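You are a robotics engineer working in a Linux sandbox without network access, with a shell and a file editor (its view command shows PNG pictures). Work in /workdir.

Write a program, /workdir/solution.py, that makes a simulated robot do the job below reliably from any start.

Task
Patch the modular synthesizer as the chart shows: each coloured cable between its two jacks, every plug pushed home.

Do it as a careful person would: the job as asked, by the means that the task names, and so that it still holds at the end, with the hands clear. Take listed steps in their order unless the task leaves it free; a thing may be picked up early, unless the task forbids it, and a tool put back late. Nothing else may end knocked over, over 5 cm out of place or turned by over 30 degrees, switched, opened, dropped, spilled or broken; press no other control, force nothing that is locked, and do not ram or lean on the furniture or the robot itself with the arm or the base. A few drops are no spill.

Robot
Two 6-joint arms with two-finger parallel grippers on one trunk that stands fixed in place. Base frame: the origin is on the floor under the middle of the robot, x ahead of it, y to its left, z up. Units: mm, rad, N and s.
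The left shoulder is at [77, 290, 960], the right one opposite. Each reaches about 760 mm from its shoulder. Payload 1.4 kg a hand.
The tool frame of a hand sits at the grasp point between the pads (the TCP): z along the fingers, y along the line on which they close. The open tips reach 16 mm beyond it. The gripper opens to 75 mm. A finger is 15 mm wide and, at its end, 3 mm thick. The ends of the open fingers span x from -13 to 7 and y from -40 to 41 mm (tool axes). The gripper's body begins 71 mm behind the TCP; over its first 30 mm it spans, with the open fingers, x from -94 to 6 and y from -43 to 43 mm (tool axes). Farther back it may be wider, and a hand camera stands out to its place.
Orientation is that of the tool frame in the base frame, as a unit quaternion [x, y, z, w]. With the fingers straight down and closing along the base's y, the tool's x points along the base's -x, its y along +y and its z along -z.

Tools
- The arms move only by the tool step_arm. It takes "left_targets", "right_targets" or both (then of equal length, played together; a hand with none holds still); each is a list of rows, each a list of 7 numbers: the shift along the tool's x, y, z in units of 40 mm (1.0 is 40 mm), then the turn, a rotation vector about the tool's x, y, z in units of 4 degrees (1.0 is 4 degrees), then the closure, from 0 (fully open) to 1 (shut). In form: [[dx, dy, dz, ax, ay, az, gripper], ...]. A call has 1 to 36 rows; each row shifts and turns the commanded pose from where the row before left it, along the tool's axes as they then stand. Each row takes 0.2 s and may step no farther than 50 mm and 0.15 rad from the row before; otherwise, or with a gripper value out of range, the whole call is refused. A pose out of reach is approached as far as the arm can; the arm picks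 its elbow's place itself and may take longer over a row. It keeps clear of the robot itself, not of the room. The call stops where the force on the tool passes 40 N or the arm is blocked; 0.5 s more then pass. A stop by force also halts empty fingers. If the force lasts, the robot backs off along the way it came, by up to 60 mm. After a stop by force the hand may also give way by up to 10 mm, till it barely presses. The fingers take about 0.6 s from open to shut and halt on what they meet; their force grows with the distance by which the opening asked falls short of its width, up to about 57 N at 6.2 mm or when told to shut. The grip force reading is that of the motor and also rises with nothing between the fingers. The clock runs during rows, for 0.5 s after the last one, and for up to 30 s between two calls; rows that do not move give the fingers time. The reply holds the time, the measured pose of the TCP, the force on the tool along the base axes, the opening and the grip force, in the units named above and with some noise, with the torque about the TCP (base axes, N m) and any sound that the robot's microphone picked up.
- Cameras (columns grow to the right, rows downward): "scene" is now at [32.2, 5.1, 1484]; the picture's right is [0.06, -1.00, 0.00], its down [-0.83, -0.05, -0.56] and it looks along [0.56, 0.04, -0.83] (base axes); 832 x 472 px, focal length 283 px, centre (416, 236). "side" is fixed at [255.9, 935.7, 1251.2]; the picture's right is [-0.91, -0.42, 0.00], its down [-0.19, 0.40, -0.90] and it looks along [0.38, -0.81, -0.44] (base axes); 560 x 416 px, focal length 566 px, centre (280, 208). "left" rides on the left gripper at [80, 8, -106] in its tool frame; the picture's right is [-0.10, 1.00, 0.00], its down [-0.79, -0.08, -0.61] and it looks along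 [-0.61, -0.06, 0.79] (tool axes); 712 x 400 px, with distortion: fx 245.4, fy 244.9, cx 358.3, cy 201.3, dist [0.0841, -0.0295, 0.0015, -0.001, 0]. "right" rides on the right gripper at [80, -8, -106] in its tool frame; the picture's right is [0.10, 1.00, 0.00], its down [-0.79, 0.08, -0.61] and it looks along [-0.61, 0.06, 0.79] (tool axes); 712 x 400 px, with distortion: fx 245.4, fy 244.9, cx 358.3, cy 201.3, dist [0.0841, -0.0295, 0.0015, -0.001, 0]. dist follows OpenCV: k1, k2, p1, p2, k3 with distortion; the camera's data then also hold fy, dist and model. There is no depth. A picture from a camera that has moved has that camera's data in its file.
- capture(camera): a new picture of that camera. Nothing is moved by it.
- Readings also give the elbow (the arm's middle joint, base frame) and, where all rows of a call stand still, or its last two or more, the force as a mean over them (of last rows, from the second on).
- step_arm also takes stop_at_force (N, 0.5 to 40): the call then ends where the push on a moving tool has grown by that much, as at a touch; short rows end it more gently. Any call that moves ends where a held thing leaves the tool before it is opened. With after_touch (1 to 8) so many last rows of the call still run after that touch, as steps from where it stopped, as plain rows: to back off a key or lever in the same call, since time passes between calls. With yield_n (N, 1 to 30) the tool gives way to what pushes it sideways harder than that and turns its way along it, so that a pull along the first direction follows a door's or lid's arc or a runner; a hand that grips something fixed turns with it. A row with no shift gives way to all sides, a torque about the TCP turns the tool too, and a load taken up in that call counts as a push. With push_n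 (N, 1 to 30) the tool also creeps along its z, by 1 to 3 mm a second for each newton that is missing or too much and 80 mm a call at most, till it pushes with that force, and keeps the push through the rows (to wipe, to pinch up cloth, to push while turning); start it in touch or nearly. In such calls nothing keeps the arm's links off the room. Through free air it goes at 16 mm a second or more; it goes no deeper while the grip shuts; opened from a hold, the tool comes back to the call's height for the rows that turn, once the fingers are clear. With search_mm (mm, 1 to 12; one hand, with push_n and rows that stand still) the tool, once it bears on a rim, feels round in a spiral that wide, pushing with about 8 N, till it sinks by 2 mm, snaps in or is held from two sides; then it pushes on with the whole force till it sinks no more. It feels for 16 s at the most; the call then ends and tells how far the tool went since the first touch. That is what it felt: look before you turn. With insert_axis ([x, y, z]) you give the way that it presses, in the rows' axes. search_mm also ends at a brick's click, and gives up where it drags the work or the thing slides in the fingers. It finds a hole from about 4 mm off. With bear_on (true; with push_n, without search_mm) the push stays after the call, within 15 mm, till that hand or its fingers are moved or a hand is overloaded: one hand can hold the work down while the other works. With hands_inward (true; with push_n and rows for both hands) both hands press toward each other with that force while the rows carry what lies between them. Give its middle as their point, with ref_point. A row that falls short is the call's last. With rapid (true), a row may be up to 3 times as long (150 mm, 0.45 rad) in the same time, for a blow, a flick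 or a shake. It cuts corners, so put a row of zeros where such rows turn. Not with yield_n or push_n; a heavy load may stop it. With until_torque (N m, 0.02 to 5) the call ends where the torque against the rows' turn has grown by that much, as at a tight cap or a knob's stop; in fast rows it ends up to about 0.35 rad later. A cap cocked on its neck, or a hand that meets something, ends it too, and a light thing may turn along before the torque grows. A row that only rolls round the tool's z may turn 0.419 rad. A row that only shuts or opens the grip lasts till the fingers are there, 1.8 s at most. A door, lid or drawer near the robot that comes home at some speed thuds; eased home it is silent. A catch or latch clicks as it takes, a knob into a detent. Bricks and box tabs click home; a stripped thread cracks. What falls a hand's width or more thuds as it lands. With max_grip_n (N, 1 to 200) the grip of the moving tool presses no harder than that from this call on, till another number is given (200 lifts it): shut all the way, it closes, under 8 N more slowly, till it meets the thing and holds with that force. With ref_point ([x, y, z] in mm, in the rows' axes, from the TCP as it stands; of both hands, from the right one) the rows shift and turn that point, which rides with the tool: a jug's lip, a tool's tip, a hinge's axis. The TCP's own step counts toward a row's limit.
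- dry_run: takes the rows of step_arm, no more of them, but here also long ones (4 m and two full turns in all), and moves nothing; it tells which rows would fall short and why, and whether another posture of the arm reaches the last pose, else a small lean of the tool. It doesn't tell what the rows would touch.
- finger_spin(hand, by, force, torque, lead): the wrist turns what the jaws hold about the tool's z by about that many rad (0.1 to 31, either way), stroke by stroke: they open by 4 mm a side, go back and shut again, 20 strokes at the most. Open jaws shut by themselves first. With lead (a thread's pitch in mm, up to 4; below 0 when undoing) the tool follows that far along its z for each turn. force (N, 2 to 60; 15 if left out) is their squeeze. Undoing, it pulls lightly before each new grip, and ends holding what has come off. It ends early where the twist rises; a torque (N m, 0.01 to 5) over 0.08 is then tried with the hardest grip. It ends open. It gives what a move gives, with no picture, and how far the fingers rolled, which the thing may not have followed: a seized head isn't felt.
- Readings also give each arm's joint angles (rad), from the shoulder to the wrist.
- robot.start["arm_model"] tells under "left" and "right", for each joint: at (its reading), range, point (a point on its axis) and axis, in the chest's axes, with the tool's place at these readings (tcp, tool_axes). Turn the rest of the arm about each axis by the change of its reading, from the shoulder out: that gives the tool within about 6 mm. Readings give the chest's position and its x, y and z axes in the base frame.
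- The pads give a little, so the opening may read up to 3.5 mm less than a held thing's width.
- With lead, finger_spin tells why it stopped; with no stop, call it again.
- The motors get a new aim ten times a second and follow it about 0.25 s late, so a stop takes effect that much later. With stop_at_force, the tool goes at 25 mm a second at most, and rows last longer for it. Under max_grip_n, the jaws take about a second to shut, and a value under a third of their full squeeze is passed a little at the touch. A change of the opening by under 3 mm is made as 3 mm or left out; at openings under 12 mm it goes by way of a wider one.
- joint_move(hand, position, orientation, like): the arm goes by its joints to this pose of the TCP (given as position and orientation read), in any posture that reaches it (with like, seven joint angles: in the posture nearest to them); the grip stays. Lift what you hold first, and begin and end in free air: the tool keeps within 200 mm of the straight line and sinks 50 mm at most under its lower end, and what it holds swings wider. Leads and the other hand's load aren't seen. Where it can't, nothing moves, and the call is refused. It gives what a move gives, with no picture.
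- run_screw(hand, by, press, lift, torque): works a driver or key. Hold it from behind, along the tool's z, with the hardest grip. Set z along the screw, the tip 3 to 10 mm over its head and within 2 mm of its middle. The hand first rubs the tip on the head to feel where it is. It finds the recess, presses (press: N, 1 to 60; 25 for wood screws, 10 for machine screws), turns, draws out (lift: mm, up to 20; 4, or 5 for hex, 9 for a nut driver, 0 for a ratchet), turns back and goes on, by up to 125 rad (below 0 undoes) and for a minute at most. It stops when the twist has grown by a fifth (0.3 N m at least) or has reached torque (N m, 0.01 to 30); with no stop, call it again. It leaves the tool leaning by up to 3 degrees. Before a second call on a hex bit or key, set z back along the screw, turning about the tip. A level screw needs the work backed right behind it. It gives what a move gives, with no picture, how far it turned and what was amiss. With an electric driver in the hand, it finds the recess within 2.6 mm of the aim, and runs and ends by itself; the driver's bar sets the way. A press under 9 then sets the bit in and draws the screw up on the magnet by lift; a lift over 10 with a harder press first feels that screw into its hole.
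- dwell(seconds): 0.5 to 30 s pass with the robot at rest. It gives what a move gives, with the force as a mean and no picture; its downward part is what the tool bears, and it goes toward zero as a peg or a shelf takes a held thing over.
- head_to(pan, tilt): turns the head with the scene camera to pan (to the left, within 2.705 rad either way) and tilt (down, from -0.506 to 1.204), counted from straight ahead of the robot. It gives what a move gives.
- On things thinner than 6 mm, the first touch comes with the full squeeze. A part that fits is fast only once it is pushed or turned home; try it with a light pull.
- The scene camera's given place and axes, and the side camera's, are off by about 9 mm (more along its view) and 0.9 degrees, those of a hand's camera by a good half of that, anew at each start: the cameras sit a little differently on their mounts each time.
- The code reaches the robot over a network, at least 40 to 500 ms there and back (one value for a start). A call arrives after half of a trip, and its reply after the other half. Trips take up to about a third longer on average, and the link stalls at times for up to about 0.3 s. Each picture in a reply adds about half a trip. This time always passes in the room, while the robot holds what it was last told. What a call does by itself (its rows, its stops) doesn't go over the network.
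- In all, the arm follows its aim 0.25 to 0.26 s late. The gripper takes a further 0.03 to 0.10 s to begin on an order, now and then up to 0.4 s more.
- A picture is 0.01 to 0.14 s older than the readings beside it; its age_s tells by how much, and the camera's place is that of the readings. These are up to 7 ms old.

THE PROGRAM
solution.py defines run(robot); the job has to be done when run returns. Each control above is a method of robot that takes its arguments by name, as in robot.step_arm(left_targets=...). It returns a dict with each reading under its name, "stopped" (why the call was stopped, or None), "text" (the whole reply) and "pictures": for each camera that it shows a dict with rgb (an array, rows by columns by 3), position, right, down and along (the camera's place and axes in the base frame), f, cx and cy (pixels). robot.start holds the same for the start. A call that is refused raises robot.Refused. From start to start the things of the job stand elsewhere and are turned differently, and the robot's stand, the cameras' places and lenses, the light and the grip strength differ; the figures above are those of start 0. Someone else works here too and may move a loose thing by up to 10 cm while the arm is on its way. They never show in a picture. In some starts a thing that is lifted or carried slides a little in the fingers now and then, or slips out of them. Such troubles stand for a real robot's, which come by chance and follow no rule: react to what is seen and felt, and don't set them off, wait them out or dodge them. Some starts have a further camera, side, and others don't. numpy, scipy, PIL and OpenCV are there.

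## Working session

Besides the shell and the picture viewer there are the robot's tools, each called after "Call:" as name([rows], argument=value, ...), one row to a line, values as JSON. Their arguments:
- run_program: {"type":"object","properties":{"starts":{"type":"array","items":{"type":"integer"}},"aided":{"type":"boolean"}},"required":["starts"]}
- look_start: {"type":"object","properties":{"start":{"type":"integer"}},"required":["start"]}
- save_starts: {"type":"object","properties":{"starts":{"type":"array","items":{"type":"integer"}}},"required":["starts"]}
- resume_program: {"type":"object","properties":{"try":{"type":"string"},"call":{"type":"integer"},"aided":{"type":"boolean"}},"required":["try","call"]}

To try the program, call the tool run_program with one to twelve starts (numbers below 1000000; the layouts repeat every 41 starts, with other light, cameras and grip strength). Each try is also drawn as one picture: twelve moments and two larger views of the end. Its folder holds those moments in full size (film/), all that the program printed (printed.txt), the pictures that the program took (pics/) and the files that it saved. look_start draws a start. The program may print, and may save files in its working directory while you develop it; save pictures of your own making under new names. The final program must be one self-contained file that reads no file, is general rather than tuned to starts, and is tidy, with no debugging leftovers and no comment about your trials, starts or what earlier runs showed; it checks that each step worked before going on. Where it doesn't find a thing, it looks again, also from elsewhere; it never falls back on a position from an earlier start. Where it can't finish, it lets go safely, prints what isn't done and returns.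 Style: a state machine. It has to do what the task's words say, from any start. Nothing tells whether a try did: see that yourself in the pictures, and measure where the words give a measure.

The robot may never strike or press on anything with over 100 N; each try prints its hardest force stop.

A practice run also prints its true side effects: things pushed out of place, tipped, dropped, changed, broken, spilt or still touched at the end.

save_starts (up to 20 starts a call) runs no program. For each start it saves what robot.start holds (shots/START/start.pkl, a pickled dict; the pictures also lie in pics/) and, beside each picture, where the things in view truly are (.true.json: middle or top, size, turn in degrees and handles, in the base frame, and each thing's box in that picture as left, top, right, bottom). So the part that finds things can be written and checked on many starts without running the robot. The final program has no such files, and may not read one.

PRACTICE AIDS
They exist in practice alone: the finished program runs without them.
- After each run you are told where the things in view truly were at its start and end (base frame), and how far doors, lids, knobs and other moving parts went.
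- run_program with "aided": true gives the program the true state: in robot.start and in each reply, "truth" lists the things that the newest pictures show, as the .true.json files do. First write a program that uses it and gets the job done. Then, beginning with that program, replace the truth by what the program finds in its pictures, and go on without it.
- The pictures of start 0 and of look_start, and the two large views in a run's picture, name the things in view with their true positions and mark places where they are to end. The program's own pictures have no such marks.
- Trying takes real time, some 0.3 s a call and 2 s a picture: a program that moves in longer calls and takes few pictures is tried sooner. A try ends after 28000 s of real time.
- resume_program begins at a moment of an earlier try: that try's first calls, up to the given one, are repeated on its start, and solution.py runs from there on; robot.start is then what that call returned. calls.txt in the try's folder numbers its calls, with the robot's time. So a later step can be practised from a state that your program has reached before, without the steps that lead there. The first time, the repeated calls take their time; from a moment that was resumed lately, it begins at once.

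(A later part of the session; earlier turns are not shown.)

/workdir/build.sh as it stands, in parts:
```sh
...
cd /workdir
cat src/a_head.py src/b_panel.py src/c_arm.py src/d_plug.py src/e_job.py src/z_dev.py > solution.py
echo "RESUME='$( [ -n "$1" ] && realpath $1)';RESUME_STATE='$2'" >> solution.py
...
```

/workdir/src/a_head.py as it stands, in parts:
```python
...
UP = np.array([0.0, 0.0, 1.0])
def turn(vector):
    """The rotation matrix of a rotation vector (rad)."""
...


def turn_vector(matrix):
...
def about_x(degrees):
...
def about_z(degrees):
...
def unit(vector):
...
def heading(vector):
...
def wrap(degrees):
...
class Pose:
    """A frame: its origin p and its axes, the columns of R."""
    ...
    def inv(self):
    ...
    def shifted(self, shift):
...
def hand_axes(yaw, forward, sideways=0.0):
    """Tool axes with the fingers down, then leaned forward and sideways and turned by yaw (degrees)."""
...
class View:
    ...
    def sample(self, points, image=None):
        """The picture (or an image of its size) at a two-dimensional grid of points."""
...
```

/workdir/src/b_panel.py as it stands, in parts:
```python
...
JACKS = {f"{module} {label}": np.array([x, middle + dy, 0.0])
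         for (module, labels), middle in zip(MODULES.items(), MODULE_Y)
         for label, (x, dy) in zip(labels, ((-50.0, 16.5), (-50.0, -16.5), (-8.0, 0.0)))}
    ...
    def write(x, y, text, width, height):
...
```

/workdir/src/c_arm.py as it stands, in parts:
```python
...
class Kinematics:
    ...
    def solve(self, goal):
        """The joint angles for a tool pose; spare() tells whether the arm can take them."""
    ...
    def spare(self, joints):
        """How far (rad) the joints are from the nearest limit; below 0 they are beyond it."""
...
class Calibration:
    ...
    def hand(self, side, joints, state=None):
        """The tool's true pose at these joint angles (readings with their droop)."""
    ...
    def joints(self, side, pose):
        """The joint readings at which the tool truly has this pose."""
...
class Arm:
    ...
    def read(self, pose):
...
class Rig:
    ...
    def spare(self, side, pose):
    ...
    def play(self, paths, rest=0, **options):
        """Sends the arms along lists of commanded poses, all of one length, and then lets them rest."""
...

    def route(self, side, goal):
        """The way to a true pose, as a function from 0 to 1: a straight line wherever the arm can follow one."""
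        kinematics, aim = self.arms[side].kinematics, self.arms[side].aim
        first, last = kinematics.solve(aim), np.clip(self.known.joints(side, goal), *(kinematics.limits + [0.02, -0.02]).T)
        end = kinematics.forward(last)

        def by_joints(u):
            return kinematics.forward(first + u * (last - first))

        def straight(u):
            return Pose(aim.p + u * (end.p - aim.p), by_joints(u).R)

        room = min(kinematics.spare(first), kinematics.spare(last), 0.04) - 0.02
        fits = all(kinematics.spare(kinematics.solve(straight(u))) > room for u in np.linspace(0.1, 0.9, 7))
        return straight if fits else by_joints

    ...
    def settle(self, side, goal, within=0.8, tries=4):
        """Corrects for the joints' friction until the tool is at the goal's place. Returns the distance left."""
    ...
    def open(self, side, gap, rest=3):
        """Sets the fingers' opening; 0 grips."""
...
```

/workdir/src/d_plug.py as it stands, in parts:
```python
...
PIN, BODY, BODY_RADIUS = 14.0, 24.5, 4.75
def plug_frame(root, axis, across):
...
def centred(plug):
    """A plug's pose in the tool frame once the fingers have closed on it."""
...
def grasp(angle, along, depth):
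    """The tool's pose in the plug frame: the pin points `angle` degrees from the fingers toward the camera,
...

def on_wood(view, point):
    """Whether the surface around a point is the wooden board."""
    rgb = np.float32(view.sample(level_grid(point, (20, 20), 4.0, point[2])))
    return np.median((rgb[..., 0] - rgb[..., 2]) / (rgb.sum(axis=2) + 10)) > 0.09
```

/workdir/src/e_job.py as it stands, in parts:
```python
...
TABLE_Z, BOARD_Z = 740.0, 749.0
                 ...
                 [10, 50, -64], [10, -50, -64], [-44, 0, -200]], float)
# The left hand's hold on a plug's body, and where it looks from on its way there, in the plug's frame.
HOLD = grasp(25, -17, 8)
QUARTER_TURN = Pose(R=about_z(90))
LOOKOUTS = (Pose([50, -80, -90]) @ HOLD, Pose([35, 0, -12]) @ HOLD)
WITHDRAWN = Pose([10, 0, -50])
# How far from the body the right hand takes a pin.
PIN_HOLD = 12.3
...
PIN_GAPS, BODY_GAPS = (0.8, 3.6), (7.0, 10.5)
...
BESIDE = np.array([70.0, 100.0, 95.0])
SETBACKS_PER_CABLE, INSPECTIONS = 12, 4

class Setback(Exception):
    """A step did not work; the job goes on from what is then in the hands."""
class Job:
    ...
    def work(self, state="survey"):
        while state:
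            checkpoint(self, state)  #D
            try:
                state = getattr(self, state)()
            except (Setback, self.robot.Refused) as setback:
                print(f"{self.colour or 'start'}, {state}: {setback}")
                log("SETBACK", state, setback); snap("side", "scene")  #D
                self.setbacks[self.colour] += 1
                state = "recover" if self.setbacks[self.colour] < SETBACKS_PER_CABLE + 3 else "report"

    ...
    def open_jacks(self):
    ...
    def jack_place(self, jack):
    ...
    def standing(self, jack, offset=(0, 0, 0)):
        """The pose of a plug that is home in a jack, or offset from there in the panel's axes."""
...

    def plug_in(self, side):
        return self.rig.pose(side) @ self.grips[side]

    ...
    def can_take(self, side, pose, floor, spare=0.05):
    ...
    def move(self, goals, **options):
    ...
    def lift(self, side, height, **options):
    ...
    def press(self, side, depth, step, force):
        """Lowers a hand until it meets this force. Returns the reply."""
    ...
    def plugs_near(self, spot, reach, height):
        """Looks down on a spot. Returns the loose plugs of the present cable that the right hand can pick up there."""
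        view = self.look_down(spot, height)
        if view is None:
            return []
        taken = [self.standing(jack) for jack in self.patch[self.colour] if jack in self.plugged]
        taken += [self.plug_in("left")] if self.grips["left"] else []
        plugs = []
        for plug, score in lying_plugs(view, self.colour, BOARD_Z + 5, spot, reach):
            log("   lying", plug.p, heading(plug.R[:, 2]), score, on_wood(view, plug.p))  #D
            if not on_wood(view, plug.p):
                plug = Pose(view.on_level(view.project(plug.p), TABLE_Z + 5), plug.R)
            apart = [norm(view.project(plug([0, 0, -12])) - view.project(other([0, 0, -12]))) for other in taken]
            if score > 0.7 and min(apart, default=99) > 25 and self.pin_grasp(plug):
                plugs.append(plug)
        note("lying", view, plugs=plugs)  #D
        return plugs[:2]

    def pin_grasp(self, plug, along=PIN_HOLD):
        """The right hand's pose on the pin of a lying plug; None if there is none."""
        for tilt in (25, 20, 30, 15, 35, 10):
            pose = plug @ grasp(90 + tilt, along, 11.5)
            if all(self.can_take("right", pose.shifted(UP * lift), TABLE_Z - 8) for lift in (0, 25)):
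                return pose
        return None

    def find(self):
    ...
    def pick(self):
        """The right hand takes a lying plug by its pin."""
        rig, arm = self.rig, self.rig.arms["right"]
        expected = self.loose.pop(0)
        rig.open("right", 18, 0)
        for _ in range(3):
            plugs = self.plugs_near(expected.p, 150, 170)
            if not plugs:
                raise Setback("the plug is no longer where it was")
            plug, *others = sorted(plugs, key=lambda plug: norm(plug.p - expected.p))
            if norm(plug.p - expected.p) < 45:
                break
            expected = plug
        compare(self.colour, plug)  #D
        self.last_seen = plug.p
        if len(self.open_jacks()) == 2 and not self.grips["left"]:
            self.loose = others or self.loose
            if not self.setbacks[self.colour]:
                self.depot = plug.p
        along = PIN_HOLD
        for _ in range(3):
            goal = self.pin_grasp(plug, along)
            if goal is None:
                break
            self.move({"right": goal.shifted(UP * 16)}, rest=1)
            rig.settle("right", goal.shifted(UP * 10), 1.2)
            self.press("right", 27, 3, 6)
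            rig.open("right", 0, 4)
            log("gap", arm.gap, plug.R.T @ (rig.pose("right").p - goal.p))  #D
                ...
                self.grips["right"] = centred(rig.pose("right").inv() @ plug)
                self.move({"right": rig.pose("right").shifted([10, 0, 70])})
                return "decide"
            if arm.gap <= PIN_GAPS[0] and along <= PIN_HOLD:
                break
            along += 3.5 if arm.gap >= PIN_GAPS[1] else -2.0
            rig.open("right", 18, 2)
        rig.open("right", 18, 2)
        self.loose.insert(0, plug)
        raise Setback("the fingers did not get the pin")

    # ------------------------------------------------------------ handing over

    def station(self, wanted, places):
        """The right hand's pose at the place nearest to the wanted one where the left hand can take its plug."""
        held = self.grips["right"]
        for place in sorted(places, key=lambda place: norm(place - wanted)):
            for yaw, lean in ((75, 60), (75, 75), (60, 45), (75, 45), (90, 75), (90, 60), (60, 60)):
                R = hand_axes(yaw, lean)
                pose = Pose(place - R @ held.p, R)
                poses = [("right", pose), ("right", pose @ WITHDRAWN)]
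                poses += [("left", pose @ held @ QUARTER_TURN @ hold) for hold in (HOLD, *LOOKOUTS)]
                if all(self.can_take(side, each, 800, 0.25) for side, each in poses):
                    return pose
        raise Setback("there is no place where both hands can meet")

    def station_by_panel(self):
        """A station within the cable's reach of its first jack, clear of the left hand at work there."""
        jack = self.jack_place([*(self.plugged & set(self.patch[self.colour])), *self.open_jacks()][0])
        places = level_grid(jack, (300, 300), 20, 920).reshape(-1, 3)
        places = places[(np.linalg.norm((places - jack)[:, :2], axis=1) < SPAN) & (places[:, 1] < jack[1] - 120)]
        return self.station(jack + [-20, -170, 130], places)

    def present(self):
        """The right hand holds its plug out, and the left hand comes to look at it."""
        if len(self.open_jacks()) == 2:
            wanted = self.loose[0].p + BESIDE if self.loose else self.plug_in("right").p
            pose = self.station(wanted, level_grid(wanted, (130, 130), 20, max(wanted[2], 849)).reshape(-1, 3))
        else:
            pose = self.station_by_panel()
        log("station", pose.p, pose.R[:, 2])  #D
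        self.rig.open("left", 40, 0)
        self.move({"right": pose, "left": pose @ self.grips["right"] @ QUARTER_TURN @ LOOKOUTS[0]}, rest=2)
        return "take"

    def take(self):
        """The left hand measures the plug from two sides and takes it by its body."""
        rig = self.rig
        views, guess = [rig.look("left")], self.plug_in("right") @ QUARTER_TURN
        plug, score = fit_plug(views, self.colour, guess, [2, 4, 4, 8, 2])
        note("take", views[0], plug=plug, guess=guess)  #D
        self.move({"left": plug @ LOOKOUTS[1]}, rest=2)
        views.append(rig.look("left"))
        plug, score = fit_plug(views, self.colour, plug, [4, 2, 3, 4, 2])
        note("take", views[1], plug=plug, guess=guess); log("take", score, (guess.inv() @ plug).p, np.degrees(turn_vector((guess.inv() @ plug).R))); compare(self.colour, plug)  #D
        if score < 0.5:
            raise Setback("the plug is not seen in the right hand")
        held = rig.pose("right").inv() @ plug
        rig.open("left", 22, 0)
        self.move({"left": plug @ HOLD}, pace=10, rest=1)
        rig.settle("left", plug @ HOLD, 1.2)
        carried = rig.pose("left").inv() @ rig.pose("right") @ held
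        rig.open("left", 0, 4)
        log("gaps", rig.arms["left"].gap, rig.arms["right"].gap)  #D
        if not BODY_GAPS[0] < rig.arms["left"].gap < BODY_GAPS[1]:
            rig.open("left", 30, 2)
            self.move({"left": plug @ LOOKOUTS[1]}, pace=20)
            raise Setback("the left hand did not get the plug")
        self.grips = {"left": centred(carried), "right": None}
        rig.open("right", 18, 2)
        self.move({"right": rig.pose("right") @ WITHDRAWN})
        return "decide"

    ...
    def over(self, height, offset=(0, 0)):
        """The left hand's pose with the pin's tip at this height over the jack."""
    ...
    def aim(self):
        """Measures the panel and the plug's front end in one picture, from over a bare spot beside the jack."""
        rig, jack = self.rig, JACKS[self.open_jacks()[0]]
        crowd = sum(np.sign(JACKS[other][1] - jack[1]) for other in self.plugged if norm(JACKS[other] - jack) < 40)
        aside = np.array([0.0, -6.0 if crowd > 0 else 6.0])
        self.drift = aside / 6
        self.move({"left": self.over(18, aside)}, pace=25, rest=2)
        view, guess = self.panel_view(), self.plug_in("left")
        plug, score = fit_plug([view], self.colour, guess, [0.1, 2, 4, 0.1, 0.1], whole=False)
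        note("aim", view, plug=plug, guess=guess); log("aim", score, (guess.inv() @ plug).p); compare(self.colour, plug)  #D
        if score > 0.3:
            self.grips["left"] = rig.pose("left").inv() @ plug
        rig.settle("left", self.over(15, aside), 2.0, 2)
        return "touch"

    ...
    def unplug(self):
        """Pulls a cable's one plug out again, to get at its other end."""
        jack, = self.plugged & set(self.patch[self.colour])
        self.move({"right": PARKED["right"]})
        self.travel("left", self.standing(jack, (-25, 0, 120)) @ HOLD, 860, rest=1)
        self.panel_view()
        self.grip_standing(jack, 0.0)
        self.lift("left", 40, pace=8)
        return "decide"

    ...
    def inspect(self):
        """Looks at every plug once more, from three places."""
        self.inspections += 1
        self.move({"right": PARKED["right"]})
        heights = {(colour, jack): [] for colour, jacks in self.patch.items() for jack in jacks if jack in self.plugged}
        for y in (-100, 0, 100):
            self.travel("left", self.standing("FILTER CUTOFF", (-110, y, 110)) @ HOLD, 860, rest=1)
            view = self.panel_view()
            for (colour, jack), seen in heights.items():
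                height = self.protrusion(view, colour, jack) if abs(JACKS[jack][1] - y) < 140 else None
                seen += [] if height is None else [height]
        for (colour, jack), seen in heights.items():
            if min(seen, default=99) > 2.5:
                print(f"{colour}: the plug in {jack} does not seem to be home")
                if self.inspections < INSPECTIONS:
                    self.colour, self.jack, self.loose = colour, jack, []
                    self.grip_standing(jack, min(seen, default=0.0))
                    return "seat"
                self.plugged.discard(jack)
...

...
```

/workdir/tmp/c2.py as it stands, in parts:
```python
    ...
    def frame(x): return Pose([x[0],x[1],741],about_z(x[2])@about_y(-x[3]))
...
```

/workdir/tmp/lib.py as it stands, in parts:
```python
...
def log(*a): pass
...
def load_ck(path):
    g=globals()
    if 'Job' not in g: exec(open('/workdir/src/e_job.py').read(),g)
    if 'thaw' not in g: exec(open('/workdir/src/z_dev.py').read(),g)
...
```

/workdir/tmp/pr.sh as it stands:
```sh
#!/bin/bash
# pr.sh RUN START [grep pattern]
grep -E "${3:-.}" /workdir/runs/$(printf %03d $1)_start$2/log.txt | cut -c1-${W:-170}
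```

View /workdir/tmp/a.png

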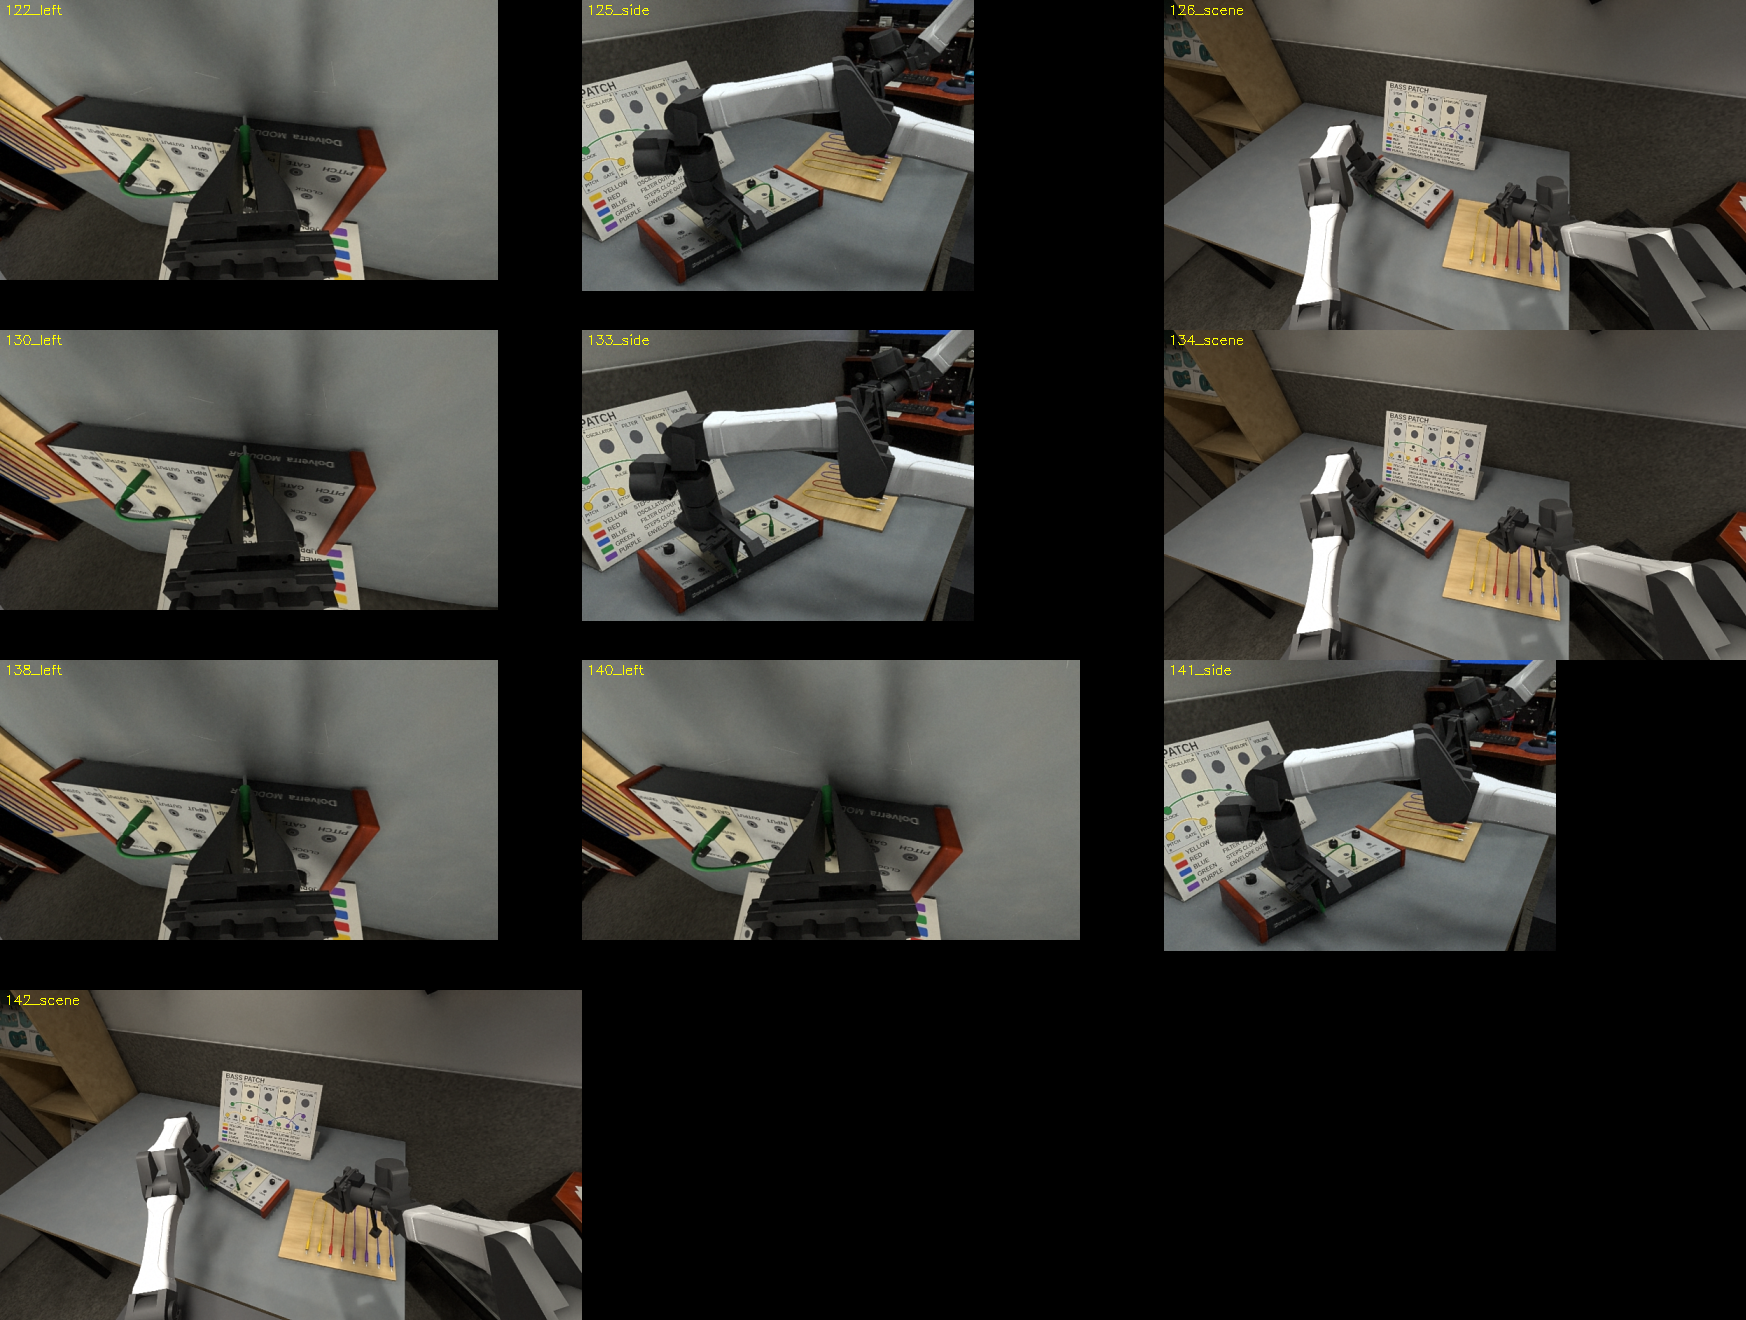

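```bash
cd /workdir && cat > tmp/r1.py <<'E'
exec(open('/workdir/tmp/lib.py').read())
job=load_ck('runs/024_start37/ck_122_aim.pk');rig=job.rig;K=rig.arms['left'].kinematics
print(K.limits.T, np.abs(K.links),K.shoulder, K.points[0])
print(job.jack_place('STEPS CLOCK'))
for h in (0,18,70,130):
    q=rig.known.joints('left',job.over(h));print(h,q,K.spare(q))
for beta in (25,32,40,48):
  print('beta',beta)
  for dy in (0,25,50):
    row=[]
    for r in (330,400,450,500,550,580,610,640,670):
        best=[]
        for h in (0,130):
            P=Pose([77+r*np.cos(.4),290+r*np.sin(.4),788+h],hand_axes(23-dy,0))@grasp(beta,-17,8)
            best.append(K.spare(K.solve(P)))
        row.append('%5.2f/%5.2f'%tuple(best))
    print('  yaw off',dy,*row)
E
python3 tmp/r1.py
```

```text
[[-2.58 -1.54  0.54 -1.54  0.03 -2.06]
 [ 3.02  2.06  3.05  1.54  3.11  2.06]] [263.98 252.25  74.05] (20.035951263319333-960.1j) [ 60.  300.1 919.2]
[590.4  528.46 788.  ]
0 [-0.45  1.28  0.42  1.07  1.29 -0.65] -0.12442087214775194
18 [-0.45  1.34  0.22  1.21  1.29 -0.65] -0.3227073009398038
70 [-0.45  1.3   0.1   1.36  1.29 -0.65] -0.4386995152427891
130 [-0.45  1.29 -0.08  1.56  1.29 -0.65] -0.6229724551908115
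beta 25
  yaw off 0  0.78/ 0.82  1.10/ 0.78  1.15/ 0.70  0.83/ 0.46  0.40/-0.37 -0.14/-0.59 -0.52/-0.82 -0.77/-1.07 -1.03/-1.33
  yaw off 25  0.80/ 0.78  1.13/ 0.73  1.10/ 0.65  0.79/ 0.40  0.34/-0.41 -0.33/-0.63 -0.57/-0.87 -0.82/-1.12 -1.08/-1.38
  yaw off 50  0.89/ 0.64  1.05/ 0.58  0.93/ 0.48  0.65/ 0.18  0.07/-0.54 -0.47/-0.77 -0.71/-1.02 -0.97/-1.28 -1.24/-1.55
beta 32
  yaw off 0  0.64/ 0.96  0.95/ 0.96  1.20/ 0.91  1.04/ 0.73  0.69/ 0.29  0.41/-0.34 -0.10/-0.56 -0.52/-0.80 -0.77/-1.05
  yaw off 25  0.68/ 0.93  0.99/ 0.90  1.24/ 0.84  0.98/ 0.67  0.62/ 0.17  0.31/-0.40 -0.34/-0.63 -0.58/-0.87 -0.83/-1.12
  yaw off 50  0.80/ 0.74  1.09/ 0.70  1.07/ 0.62  0.81/ 0.44  0.36/-0.38 -0.31/-0.60 -0.55/-0.84 -0.80/-1.09 -1.06/-1.35
beta 40
  yaw off 0  0.49/ 0.80  0.79/ 1.05  1.02/ 1.15  1.24/ 0.98  0.94/ 0.65  0.72/ 0.39  0.45/-0.11  0.01/-0.50 -0.49/-0.74
  yaw off 25  0.54/ 0.84  0.84/ 1.11  1.08/ 1.07  1.17/ 0.91  0.86/ 0.56  0.63/ 0.25  0.33/-0.36 -0.33/-0.59 -0.57/-0.83
  yaw off 50  0.71/ 0.86  0.97/ 0.84  0.97/ 0.78  0.96/ 0.65  0.58/ 0.14  0.26/-0.42 -0.37/-0.64 -0.61/-0.88 -0.86/-1.13
beta 48
  yaw off 0  0.35/ 0.64  0.64/ 0.88  0.87/ 1.09  1.11/ 1.19  1.13/ 0.91  0.95/ 0.71  0.73/ 0.46  0.47/ 0.07  0.04/-0.45
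  yaw off 25  0.41/ 0.70  0.71/ 0.95  0.93/ 1.16  1.17/ 1.12  1.05/ 0.82  0.86/ 0.60  0.62/ 0.31  0.32/-0.33 -0.34/-0.56
  yaw off 50  0.63/ 0.82  0.84/ 0.84  0.85/ 0.85  0.86/ 0.83  0.75/ 0.45  0.50/ 0.06  0.12/-0.45 -0.44/-0.68 -0.68/-0.92
```

```bash
cd /workdir && python3 - <<'E'
import re
s=open('src/e_job.py').read()
def rep(a,b,n=1):
    global s
    assert s.count(a)>=1,a
    if n==1: assert s.count(a)==1,(a,s.count(a))
    s=s.replace(a,b)
rep('''# The left hand's hold on a plug's body, and where it looks from on its way there, in the plug's frame.
HOLD = grasp(25, -17, 8)
QUARTER_TURN = Pose(R=about_z(90))
LOOKOUTS = (Pose([50, -80, -90]) @ HOLD, Pose([35, 0, -12]) @ HOLD)
''','''# At a hand-over the two hands close at right angles; the left one looks from two places on its way to the plug.
QUARTER_TURN = Pose(R=about_z(90))
LOOKOUTS = (Pose([50, -80, -90]), Pose([35, 0, -12]))
''')
rep('''    def plug_in(self, side):''','''    def hold(self, jack):
        """The left hand's pose on a plug for this jack, in the plug's frame: the farther the jack, the more it leans."""
        for lean in range(25, 60, 3):
            hold = grasp(lean, -17, 8)
            if self.rig.spare("left", self.standing(jack, (5, 0, PIN + 18)) @ hold) > 0.3:
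                break
        return hold

    def plug_in(self, side):''')
rep('''        held = self.grips["right"]
        for place in sorted''','''        held, hold = self.grips["right"], self.hold(self.open_jacks()[1 if self.grips["left"] else 0])
        for place in sorted''')
rep('''QUARTER_TURN @ hold) for hold in (HOLD, *LOOKOUTS)]''','''QUARTER_TURN @ shift @ hold) for shift in (Pose(), *LOOKOUTS)]''')
rep('''        self.move({"right": pose, "left": pose @ self.grips["right"] @ QUARTER_TURN @ LOOKOUTS[0]}, rest=2)''',
'''        lookout = pose @ self.grips["right"] @ QUARTER_TURN @ LOOKOUTS[0] @ self.hold(self.open_jacks()[0])
        self.move({"right": pose, "left": lookout}, rest=2)''')
rep('''        rig = self.rig
        views, guess =''','''        rig, hold = self.rig, self.hold(self.open_jacks()[0])
        views, guess =''')
rep('plug @ LOOKOUTS[1]}','plug @ LOOKOUTS[1] @ hold}',2)
rep('''        rig = self.rig
        rig.open("left", 20, 0)''','''        rig, hold = self.rig, self.hold(jack)
        rig.open("left", 20, 0)''')
rep('''self.standing(jack, (-25, 0, 120)) @ HOLD''','''self.standing(jack, (-25, 0, 120)) @ self.hold(jack)''')
rep('''self.standing("FILTER CUTOFF", (-110, y, 110)) @ HOLD''','''self.standing("FILTER CUTOFF", (-110, y, 110)) @ grasp(25, -17, 8)''')
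s=s.replace('@ HOLD','@ hold')
rep('''        self.move({"left": self.over(18, aside)}, pace=25, rest=2)
''','''        if rig.spare("left", self.over(18, aside)) < 0.05:
            raise Setback("the jack is out of reach with this hold")
        self.move({"left": self.over(18, aside)}, pace=25, stop_at_force=22)
        rig.play({"left": []}, 1)
''')
# shifting
rep('''score > 0.7 and min(apart, default=99) > 25 and self.pin_grasp(plug):''','''score > 0.7 and min(apart, default=99) > 25 and (self.pin_grasp(plug) or self.shift_plan(plug)):''')
rep('''            log("   lying", plug.p, heading(plug.R[:, 2]), score, on_wood(view, plug.p))  #D
            if not on_wood(view, plug.p):''','''            log("   lying", plug.p, heading(plug.R[:, 2]), score, on_wood(view, plug))  #D
            if not on_wood(view, plug):''')
rep('''    def pin_grasp(self, plug, along=PIN_HOLD):
        """The right hand's pose on the pin of a lying plug; None if there is none."""
        for tilt in (25, 20, 30, 15, 35, 10):
            pose = plug @ grasp(90 + tilt, along, 11.5)
            if all(self.can_take("right", pose.shifted(UP * lift), TABLE_Z - 8) for lift in (0, 25)):
                return pose
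        return None
''','''    def can_reach_down(self, pose):
        return all(self.can_take("right", pose.shifted(UP * lift), TABLE_Z - 8) for lift in (0, 25))

    def pin_grasp(self, plug, along=PIN_HOLD, tilts=(25, 20, 30, 15, 35, 10)):
        """The right hand's pose on the pin of a lying plug; None if there is none."""
        return next(filter(self.can_reach_down, (plug @ grasp(90 + tilt, along, 11.5) for tilt in tilts)), None)

    def shift_plan(self, plug):
        """For a plug whose pin cannot be taken where it lies: a hold on its body, and a motion to a better place."""
        middle = plug @ Pose([0, 0, -12])
        holds = list(filter(self.can_reach_down, (middle @ Pose(R=about_x(flip)) @ grasp(90 + tilt, 0, 11.5)
                                                  for tilt in (0, -15, 15, -30, 30) for flip in (0, 180))))
        way, swing = unit((HANDY_SPOT - middle.p) * [1, 1, 0]), wrap(195 - heading(plug.R[:, 2]))
        for share in (0.4, 0.6, 0.8, 1.0):
            motion = Pose(middle.p + 100 * share * way, about_z(share * swing)) @ Pose(-middle.p)
            for hold in holds if self.pin_grasp(motion @ plug, tilts=[25]) else []:
                if self.can_reach_down(motion @ hold):
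                    return hold, motion
        return None

    def close_on(self, goal):
        """Lowers the open right hand until it touches, and shuts it. Returns the opening."""
        self.move({"right": goal.shifted(UP * 16)}, rest=1)
        self.rig.settle("right", goal.shifted(UP * 10), 1.2)
        self.press("right", 27, 3, 6)
        self.rig.open("right", 0, 4)
        log("gap", self.rig.arms["right"].gap, goal.R.T @ (self.rig.pose("right").p - goal.p))  #D
        return self.rig.arms["right"].gap
''')
a=s.index("        along = PIN_HOLD\n");b=s.index("    # ------------------------------------------------------------ handing over")
s=s[:a]+'''        self.loose.insert(0, plug)
        if not self.pin_grasp(plug):
            return "shift"
        for along in PIN_HOLD + np.array([0, 3.5, 6.5]):
            gap = self.close_on(self.pin_grasp(plug, along) or self.pin_grasp(plug).shifted(plug.R[:, 2] * (along - PIN_HOLD)))
            if PIN_GAPS[0] < gap < PIN_GAPS[1]:
                self.grips["right"] = centred(rig.pose("right").inv() @ self.loose.pop(0))
                self.move({"right": rig.pose("right").shifted([10, 0, 70])})
                return "decide"
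            rig.open("right", 18, 2)
            if gap <= PIN_GAPS[0]:
                break
        raise Setback("the fingers did not get the pin")

    def shift(self):
        """The right hand moves a lying plug by its body to where its pin can be taken."""
        rig = self.rig
        hold, motion = self.shift_plan(self.loose[0])
        self.setbacks[self.colour] += 1
        rig.open("right", 24, 0)
        if not BODY_GAPS[0] < self.close_on(hold) < BODY_GAPS[1]:
            rig.open("right", 24, 2)
            raise Setback("the fingers did not get the plug's body")
        hold = rig.pose("right")
        self.lift("right", 16)
        self.move({"right": (motion @ hold).shifted(UP * 14)}, pace=20, rest=1)
        self.press("right", 33, 3, 6)
        rig.open("right", 22, 2)
        self.lift("right", 50)
        self.loose[0] = motion @ self.loose[0]
        return "pick" if self.setbacks[self.colour] < SETBACKS_PER_CABLE else "recover"

'''+s[b:]
rep('''        rig, arm = self.rig, self.rig.arms["right"]
        expected =''','''        rig = self.rig
        expected =''')
rep("SETBACKS_PER_CABLE, INSP","# A place that suits the right hand.\nHANDY_SPOT = np.array([450.0, -120.0, BOARD_Z])\nSETBACKS_PER_CABLE, INSP")
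rep('''                state = "recover" if self.setbacks[self.colour] < SETBACKS_PER_CABLE + 3 else "report"''','''                state = "recover" if self.setbacks[self.colour] < SETBACKS_PER_CABLE + 8 else "report"''')
open('src/e_job.py','w').write(s)

s=open('src/d_plug.py').read()
a=s.index('def on_wood')
s=s[:a]+'''def on_wood(view, plug):
    """Whether a lying plug has the wooden board on both sides of it."""
    beside = [[[-5, y, along] for along in range(-16, 13, 4)] for y in (-12, -9, 9, 12)]
    rgb = np.float32(view.sample(plug(beside)))
    return np.percentile((rgb[..., 0] - rgb[..., 2]) / (rgb.sum(axis=2) + 10), 60) > 0.09


'''
open('src/d_plug.py','w').write(s)

s=open('src/c_arm.py').read()
rep('''    def route(self, side, goal):
        """The way to a true pose, as a function from 0 to 1: a straight line wherever the arm can follow one."""
        kinematics, aim = self.arms[side].kinematics, self.arms[side].aim
''','''    def within_reach(self, side, goal):
        """The pose itself or, if it is too far for the arm, the same place with the fingers leaned outward."""
        axis = unit(np.cross(goal.p - self.arms[side].kinematics.points[0], UP))
        poses = (Pose(goal.p, turn(np.radians(lean) * axis) @ goal.R) for lean in range(0, 60, 3))
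        return next((pose for pose in poses if self.spare(side, pose) > 0.02), goal)

    def route(self, side, goal):
        """The way to a true pose, as a function from 0 to 1: a straight line wherever the arm can follow one."""
        kinematics, aim, goal = self.arms[side].kinematics, self.arms[side].aim, self.within_reach(side, goal)
''')
open('src/c_arm.py','w').write(s)
E
cat > tmp/r1.py <<'E'
exec(open('/workdir/tmp/lib.py').read())
job=load_ck('runs/024_start37/ck_122_aim.pk');rig=job.rig
for j in JACKS: print(j,np.degrees(turn_vector(job.hold(j).R))[1].round(),end='; ')
P=job.over(130);print('\n',P.R[:,2],rig.within_reach('left',P).R[:,2])
job=load_ck('runs/024_start32/ck_*_find.pk');rig=job.rig
for p in ([308,-86,754],[283,-260,754],[290,-100,754]):
  for h in (172,90,0,-120):
    a=np.array([np.cos(np.radians(h)),np.sin(np.radians(h)),0]);plug=plug_frame(p,a,np.cross(a,UP));t=time.time();r=job.shift_plan(plug)
    print(p,h,job.pin_grasp(plug) is not None,r and (r[0].R[:,2],(r[1]@plug).p,round(heading((r[1]@plug).R[:,2]))),round(time.time()-t,2))
E
python3 tmp/r1.py; for s in 5 14; do tmp/pr.sh 24 $s "SETBACK|#|standing|lying.*False" | grep -v "snap'" | cut -c1-150| awk '!/standing/ || $(NF-1)<0.8 || $NF>1 || $NF<-1.5' | head -30; done
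```

```text
STEPS PITCH -31.0; STEPS GATE -25.0; STEPS CLOCK -34.0; OSCILLATOR PITCH -25.0; OSCILLATOR RAMP -25.0; OSCILLATOR PULSE -25.0; FILTER INPUT -25.0; FILTER OUTPUT -25.0; FILTER CUTOFF -25.0; ENVELOPE GATE -25.0; ENVELOPE OUTPUT -25.0; ENVELOPE INVERT -25.0; VOLUME INPUT -25.0; VOLUME OUTPUT -25.0; VOLUME LEVEL -25.0; 
 [ 0.41 -0.11 -0.91] [ 0.57 -0.04 -0.82]
[308, -86, 754] 172 False (array([-0.,  0., -1.]), array([346.71, -97.57, 754.  ]), -179) 0.03
[308, -86, 754] 90 False (array([-0., -0., -1.]), array([339.5 , -95.21, 754.  ]), 132) 0.02
[308, -86, 754] 0 False (array([-0.,  0., -1.]), array([ 339.94, -105.59,  754.  ]), -66) 0.01
[308, -86, 754] -120 True (array([-0., -0., -1.]), array([343.11, -96.05, 754.  ]), -138) 0.02
[283, -260, 754] 172 False (array([-0.,  0., -1.]), array([ 342.15, -209.89,  754.  ]), -170) 0.02
[283, -260, 754] 90 True (array([ 0.,  0., -1.]), array([ 304.55, -236.16,  754.  ]), 132) 0.02
[283, -260, 754] 0 False (array([-0.26,  0.  , -0.97]), array([ 307.39, -246.32,  754.  ]), -66) 0.01
[283, -260, 754] -120 True (array([-0., -0., -1.]), array([ 311.24, -232.55,  754.  ]), -138) 0.02
[290, -100, 754] 172 False (array([-0.,  0., -1.]), array([ 349.49, -110.25,  754.  ]), -174) 0.02
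[290, -100, 754] 90 False (array([-0., -0., -1.]), array([ 321.92, -105.08,  754.  ]), 132) 0.02
[290, -100, 754] 0 False (array([-0.26,  0.  , -0.97]), array([ 322.61, -115.58,  754.  ]), -66) 0.01
[290, -100, 754] -120 True (array([-0., -0., -1.]), array([ 326.33, -105.38,  754.  ]), -138) 0.02
[60 t121 w80]    lying [595.68 105.01 754.  ] 34.5 0.52 False
[164 t280 w228]    lying [612.54  69.69 754.  ] 27.45 0.57 False
[262 t419 w377]    lying [379.23 203.56 754.  ] 164.16 0.47 False
[549 t857 w762]    standing ENVELOPE GATE 1.0 1.22
[549 t857 w762]    standing OSCILLATOR PITCH 1.0 1.67
[549 t857 w762]    standing OSCILLATOR RAMP 0.99 1.13
[551 t860 w764]    standing OSCILLATOR PITCH 0.98 1.27
[551 t860 w764]    standing OSCILLATOR RAMP 0.99 1.01
[41 t94 w54]    lying [484.75  63.58 754.01] 176.32 1.0 False
[70 t145 w99]    lying [680.75 162.33 754.  ] -152.72 0.47 False
[70 t145 w99]    lying [596.58  89.69 754.  ] 43.74 0.44 False
[72 t148 w104]    lying [572.53  66.45 754.  ] -137.2 0.48 False
[72 t148 w104]    lying [643.29 136.15 754.  ] 46.59 0.46 False
[80 t162 w116] SETBACK pick the fingers did not get the pin
[85 t167 w123]    lying [624.95 132.19 754.  ] 49.39 0.49 False
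[85 t167 w123]    lying [574.37  78.88 754.  ] -136.08 0.48 False
[257 t434 w381]    lying [426.67 172.04 754.  ] 175.82 0.65 False
[505 t830 w751]    standing ENVELOPE GATE 0.92 1.02
[505 t830 w751]    standing FILTER INPUT 0.74 0.74
[505 t830 w751]    standing FILTER OUTPUT 0.79 0.68
[507 t834 w753]    standing ENVELOPE GATE 0.86 1.32
[507 t834 w753]    standing OSCILLATOR PITCH 0.98 1.1
[507 t834 w753]    standing FILTER INPUT 0.73 0.81
[507 t834 w753]    standing OSCILLATOR RAMP 0.75 1.15
[507 t834 w753]    standing VOLUME LEVEL 0.86 1.44
[509 t837 w754]    standing STEPS CLOCK 0.92 1.26
[509 t837 w755]    standing OSCILLATOR PITCH 0.96 1.16
[509 t837 w755]    standing FILTER INPUT 0.73 0.89
[509 t837 w755]    standing OSCILLATOR RAMP 0.75 0.88
[509 t837 w755]    standing FILTER OUTPUT 0.79 1.15
```

```bash
cd /workdir && tmp/pr.sh 24 14 | awk -F'[[ ]' '$2>=39 && $2<=95' | grep -v "=====" | cut -c1-150; python3 tmp/show.py 24:14 70 86 3 0.7
```

```text
[39 t90 w51]    lying [479.36  27.18 754.  ] 176.15 0.99 True
[39 t90 w51]    lying [481.8   62.71 754.  ] 177.19 0.99 True
[41 t94 w54]    lying [482.24  27.15 754.  ] 176.34 1.0 True
[41 t94 w54]    lying [484.75  63.58 754.01] 176.32 1.0 False
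[41 t94 w54]    truth-est [-3.22  0.55 -0.  ] in plug frame [-0.    0.34  3.25] tilt 90 est 90
[48 t105 w58] gap 1.9 [ 5.43  1.45 -0.21]
[49 t106 w59] station [487.41   8.83 852.35] [ 0.22  0.84 -0.5 ]
[53 t114 w67] take 0.98 [ 3.05 -0.04  3.1 ] [-0.16 -0.02 -0.  ]
[53 t114 w67]    truth-est [ 2.91  1.59 -1.71] in plug frame [-2.38  2.69 -1.  ] tilt 57 est 56
[59 t122 w75] gaps 8.7 1.9
[70 t145 w99]    lying [550.79  36.3  754.  ] -124.38 0.96 True
[70 t145 w99]    lying [680.75 162.33 754.  ] -152.72 0.47 False
[70 t145 w99]    lying [596.58  89.69 754.  ] 43.74 0.44 False
[72 t148 w104]    lying [551.59  32.03 754.  ] -124.78 0.95 True
[72 t148 w104]    lying [572.53  66.45 754.  ] -137.2 0.48 False
[72 t148 w104]    lying [643.29 136.15 754.  ] 46.59 0.46 False
[72 t148 w104]    truth-est [-3.86 -1.06  0.  ] in plug frame [0.   2.57 3.08] tilt 90 est 90
[79 t160 w114] gap 0.0 [ 7.07 -3.94 -6.19]
[80 t162 w116] SETBACK pick the fingers did not get the pin
[85 t167 w123]    lying [551.11  36.91 754.  ] -121.35 0.97 True
[85 t167 w123]    lying [624.95 132.19 754.  ] 49.39 0.49 False
[85 t167 w123]    lying [574.37  78.88 754.  ] -136.08 0.48 False
[85 t167 w123]    truth-est [-3.83 -4.31  1.  ] in plug frame [1.   1.03 5.67] tilt 86 est 90
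[92 t178 w133] gap 8.7 [ 2.08 -1.22 -4.75]
5 (660, 1746, 3)
```

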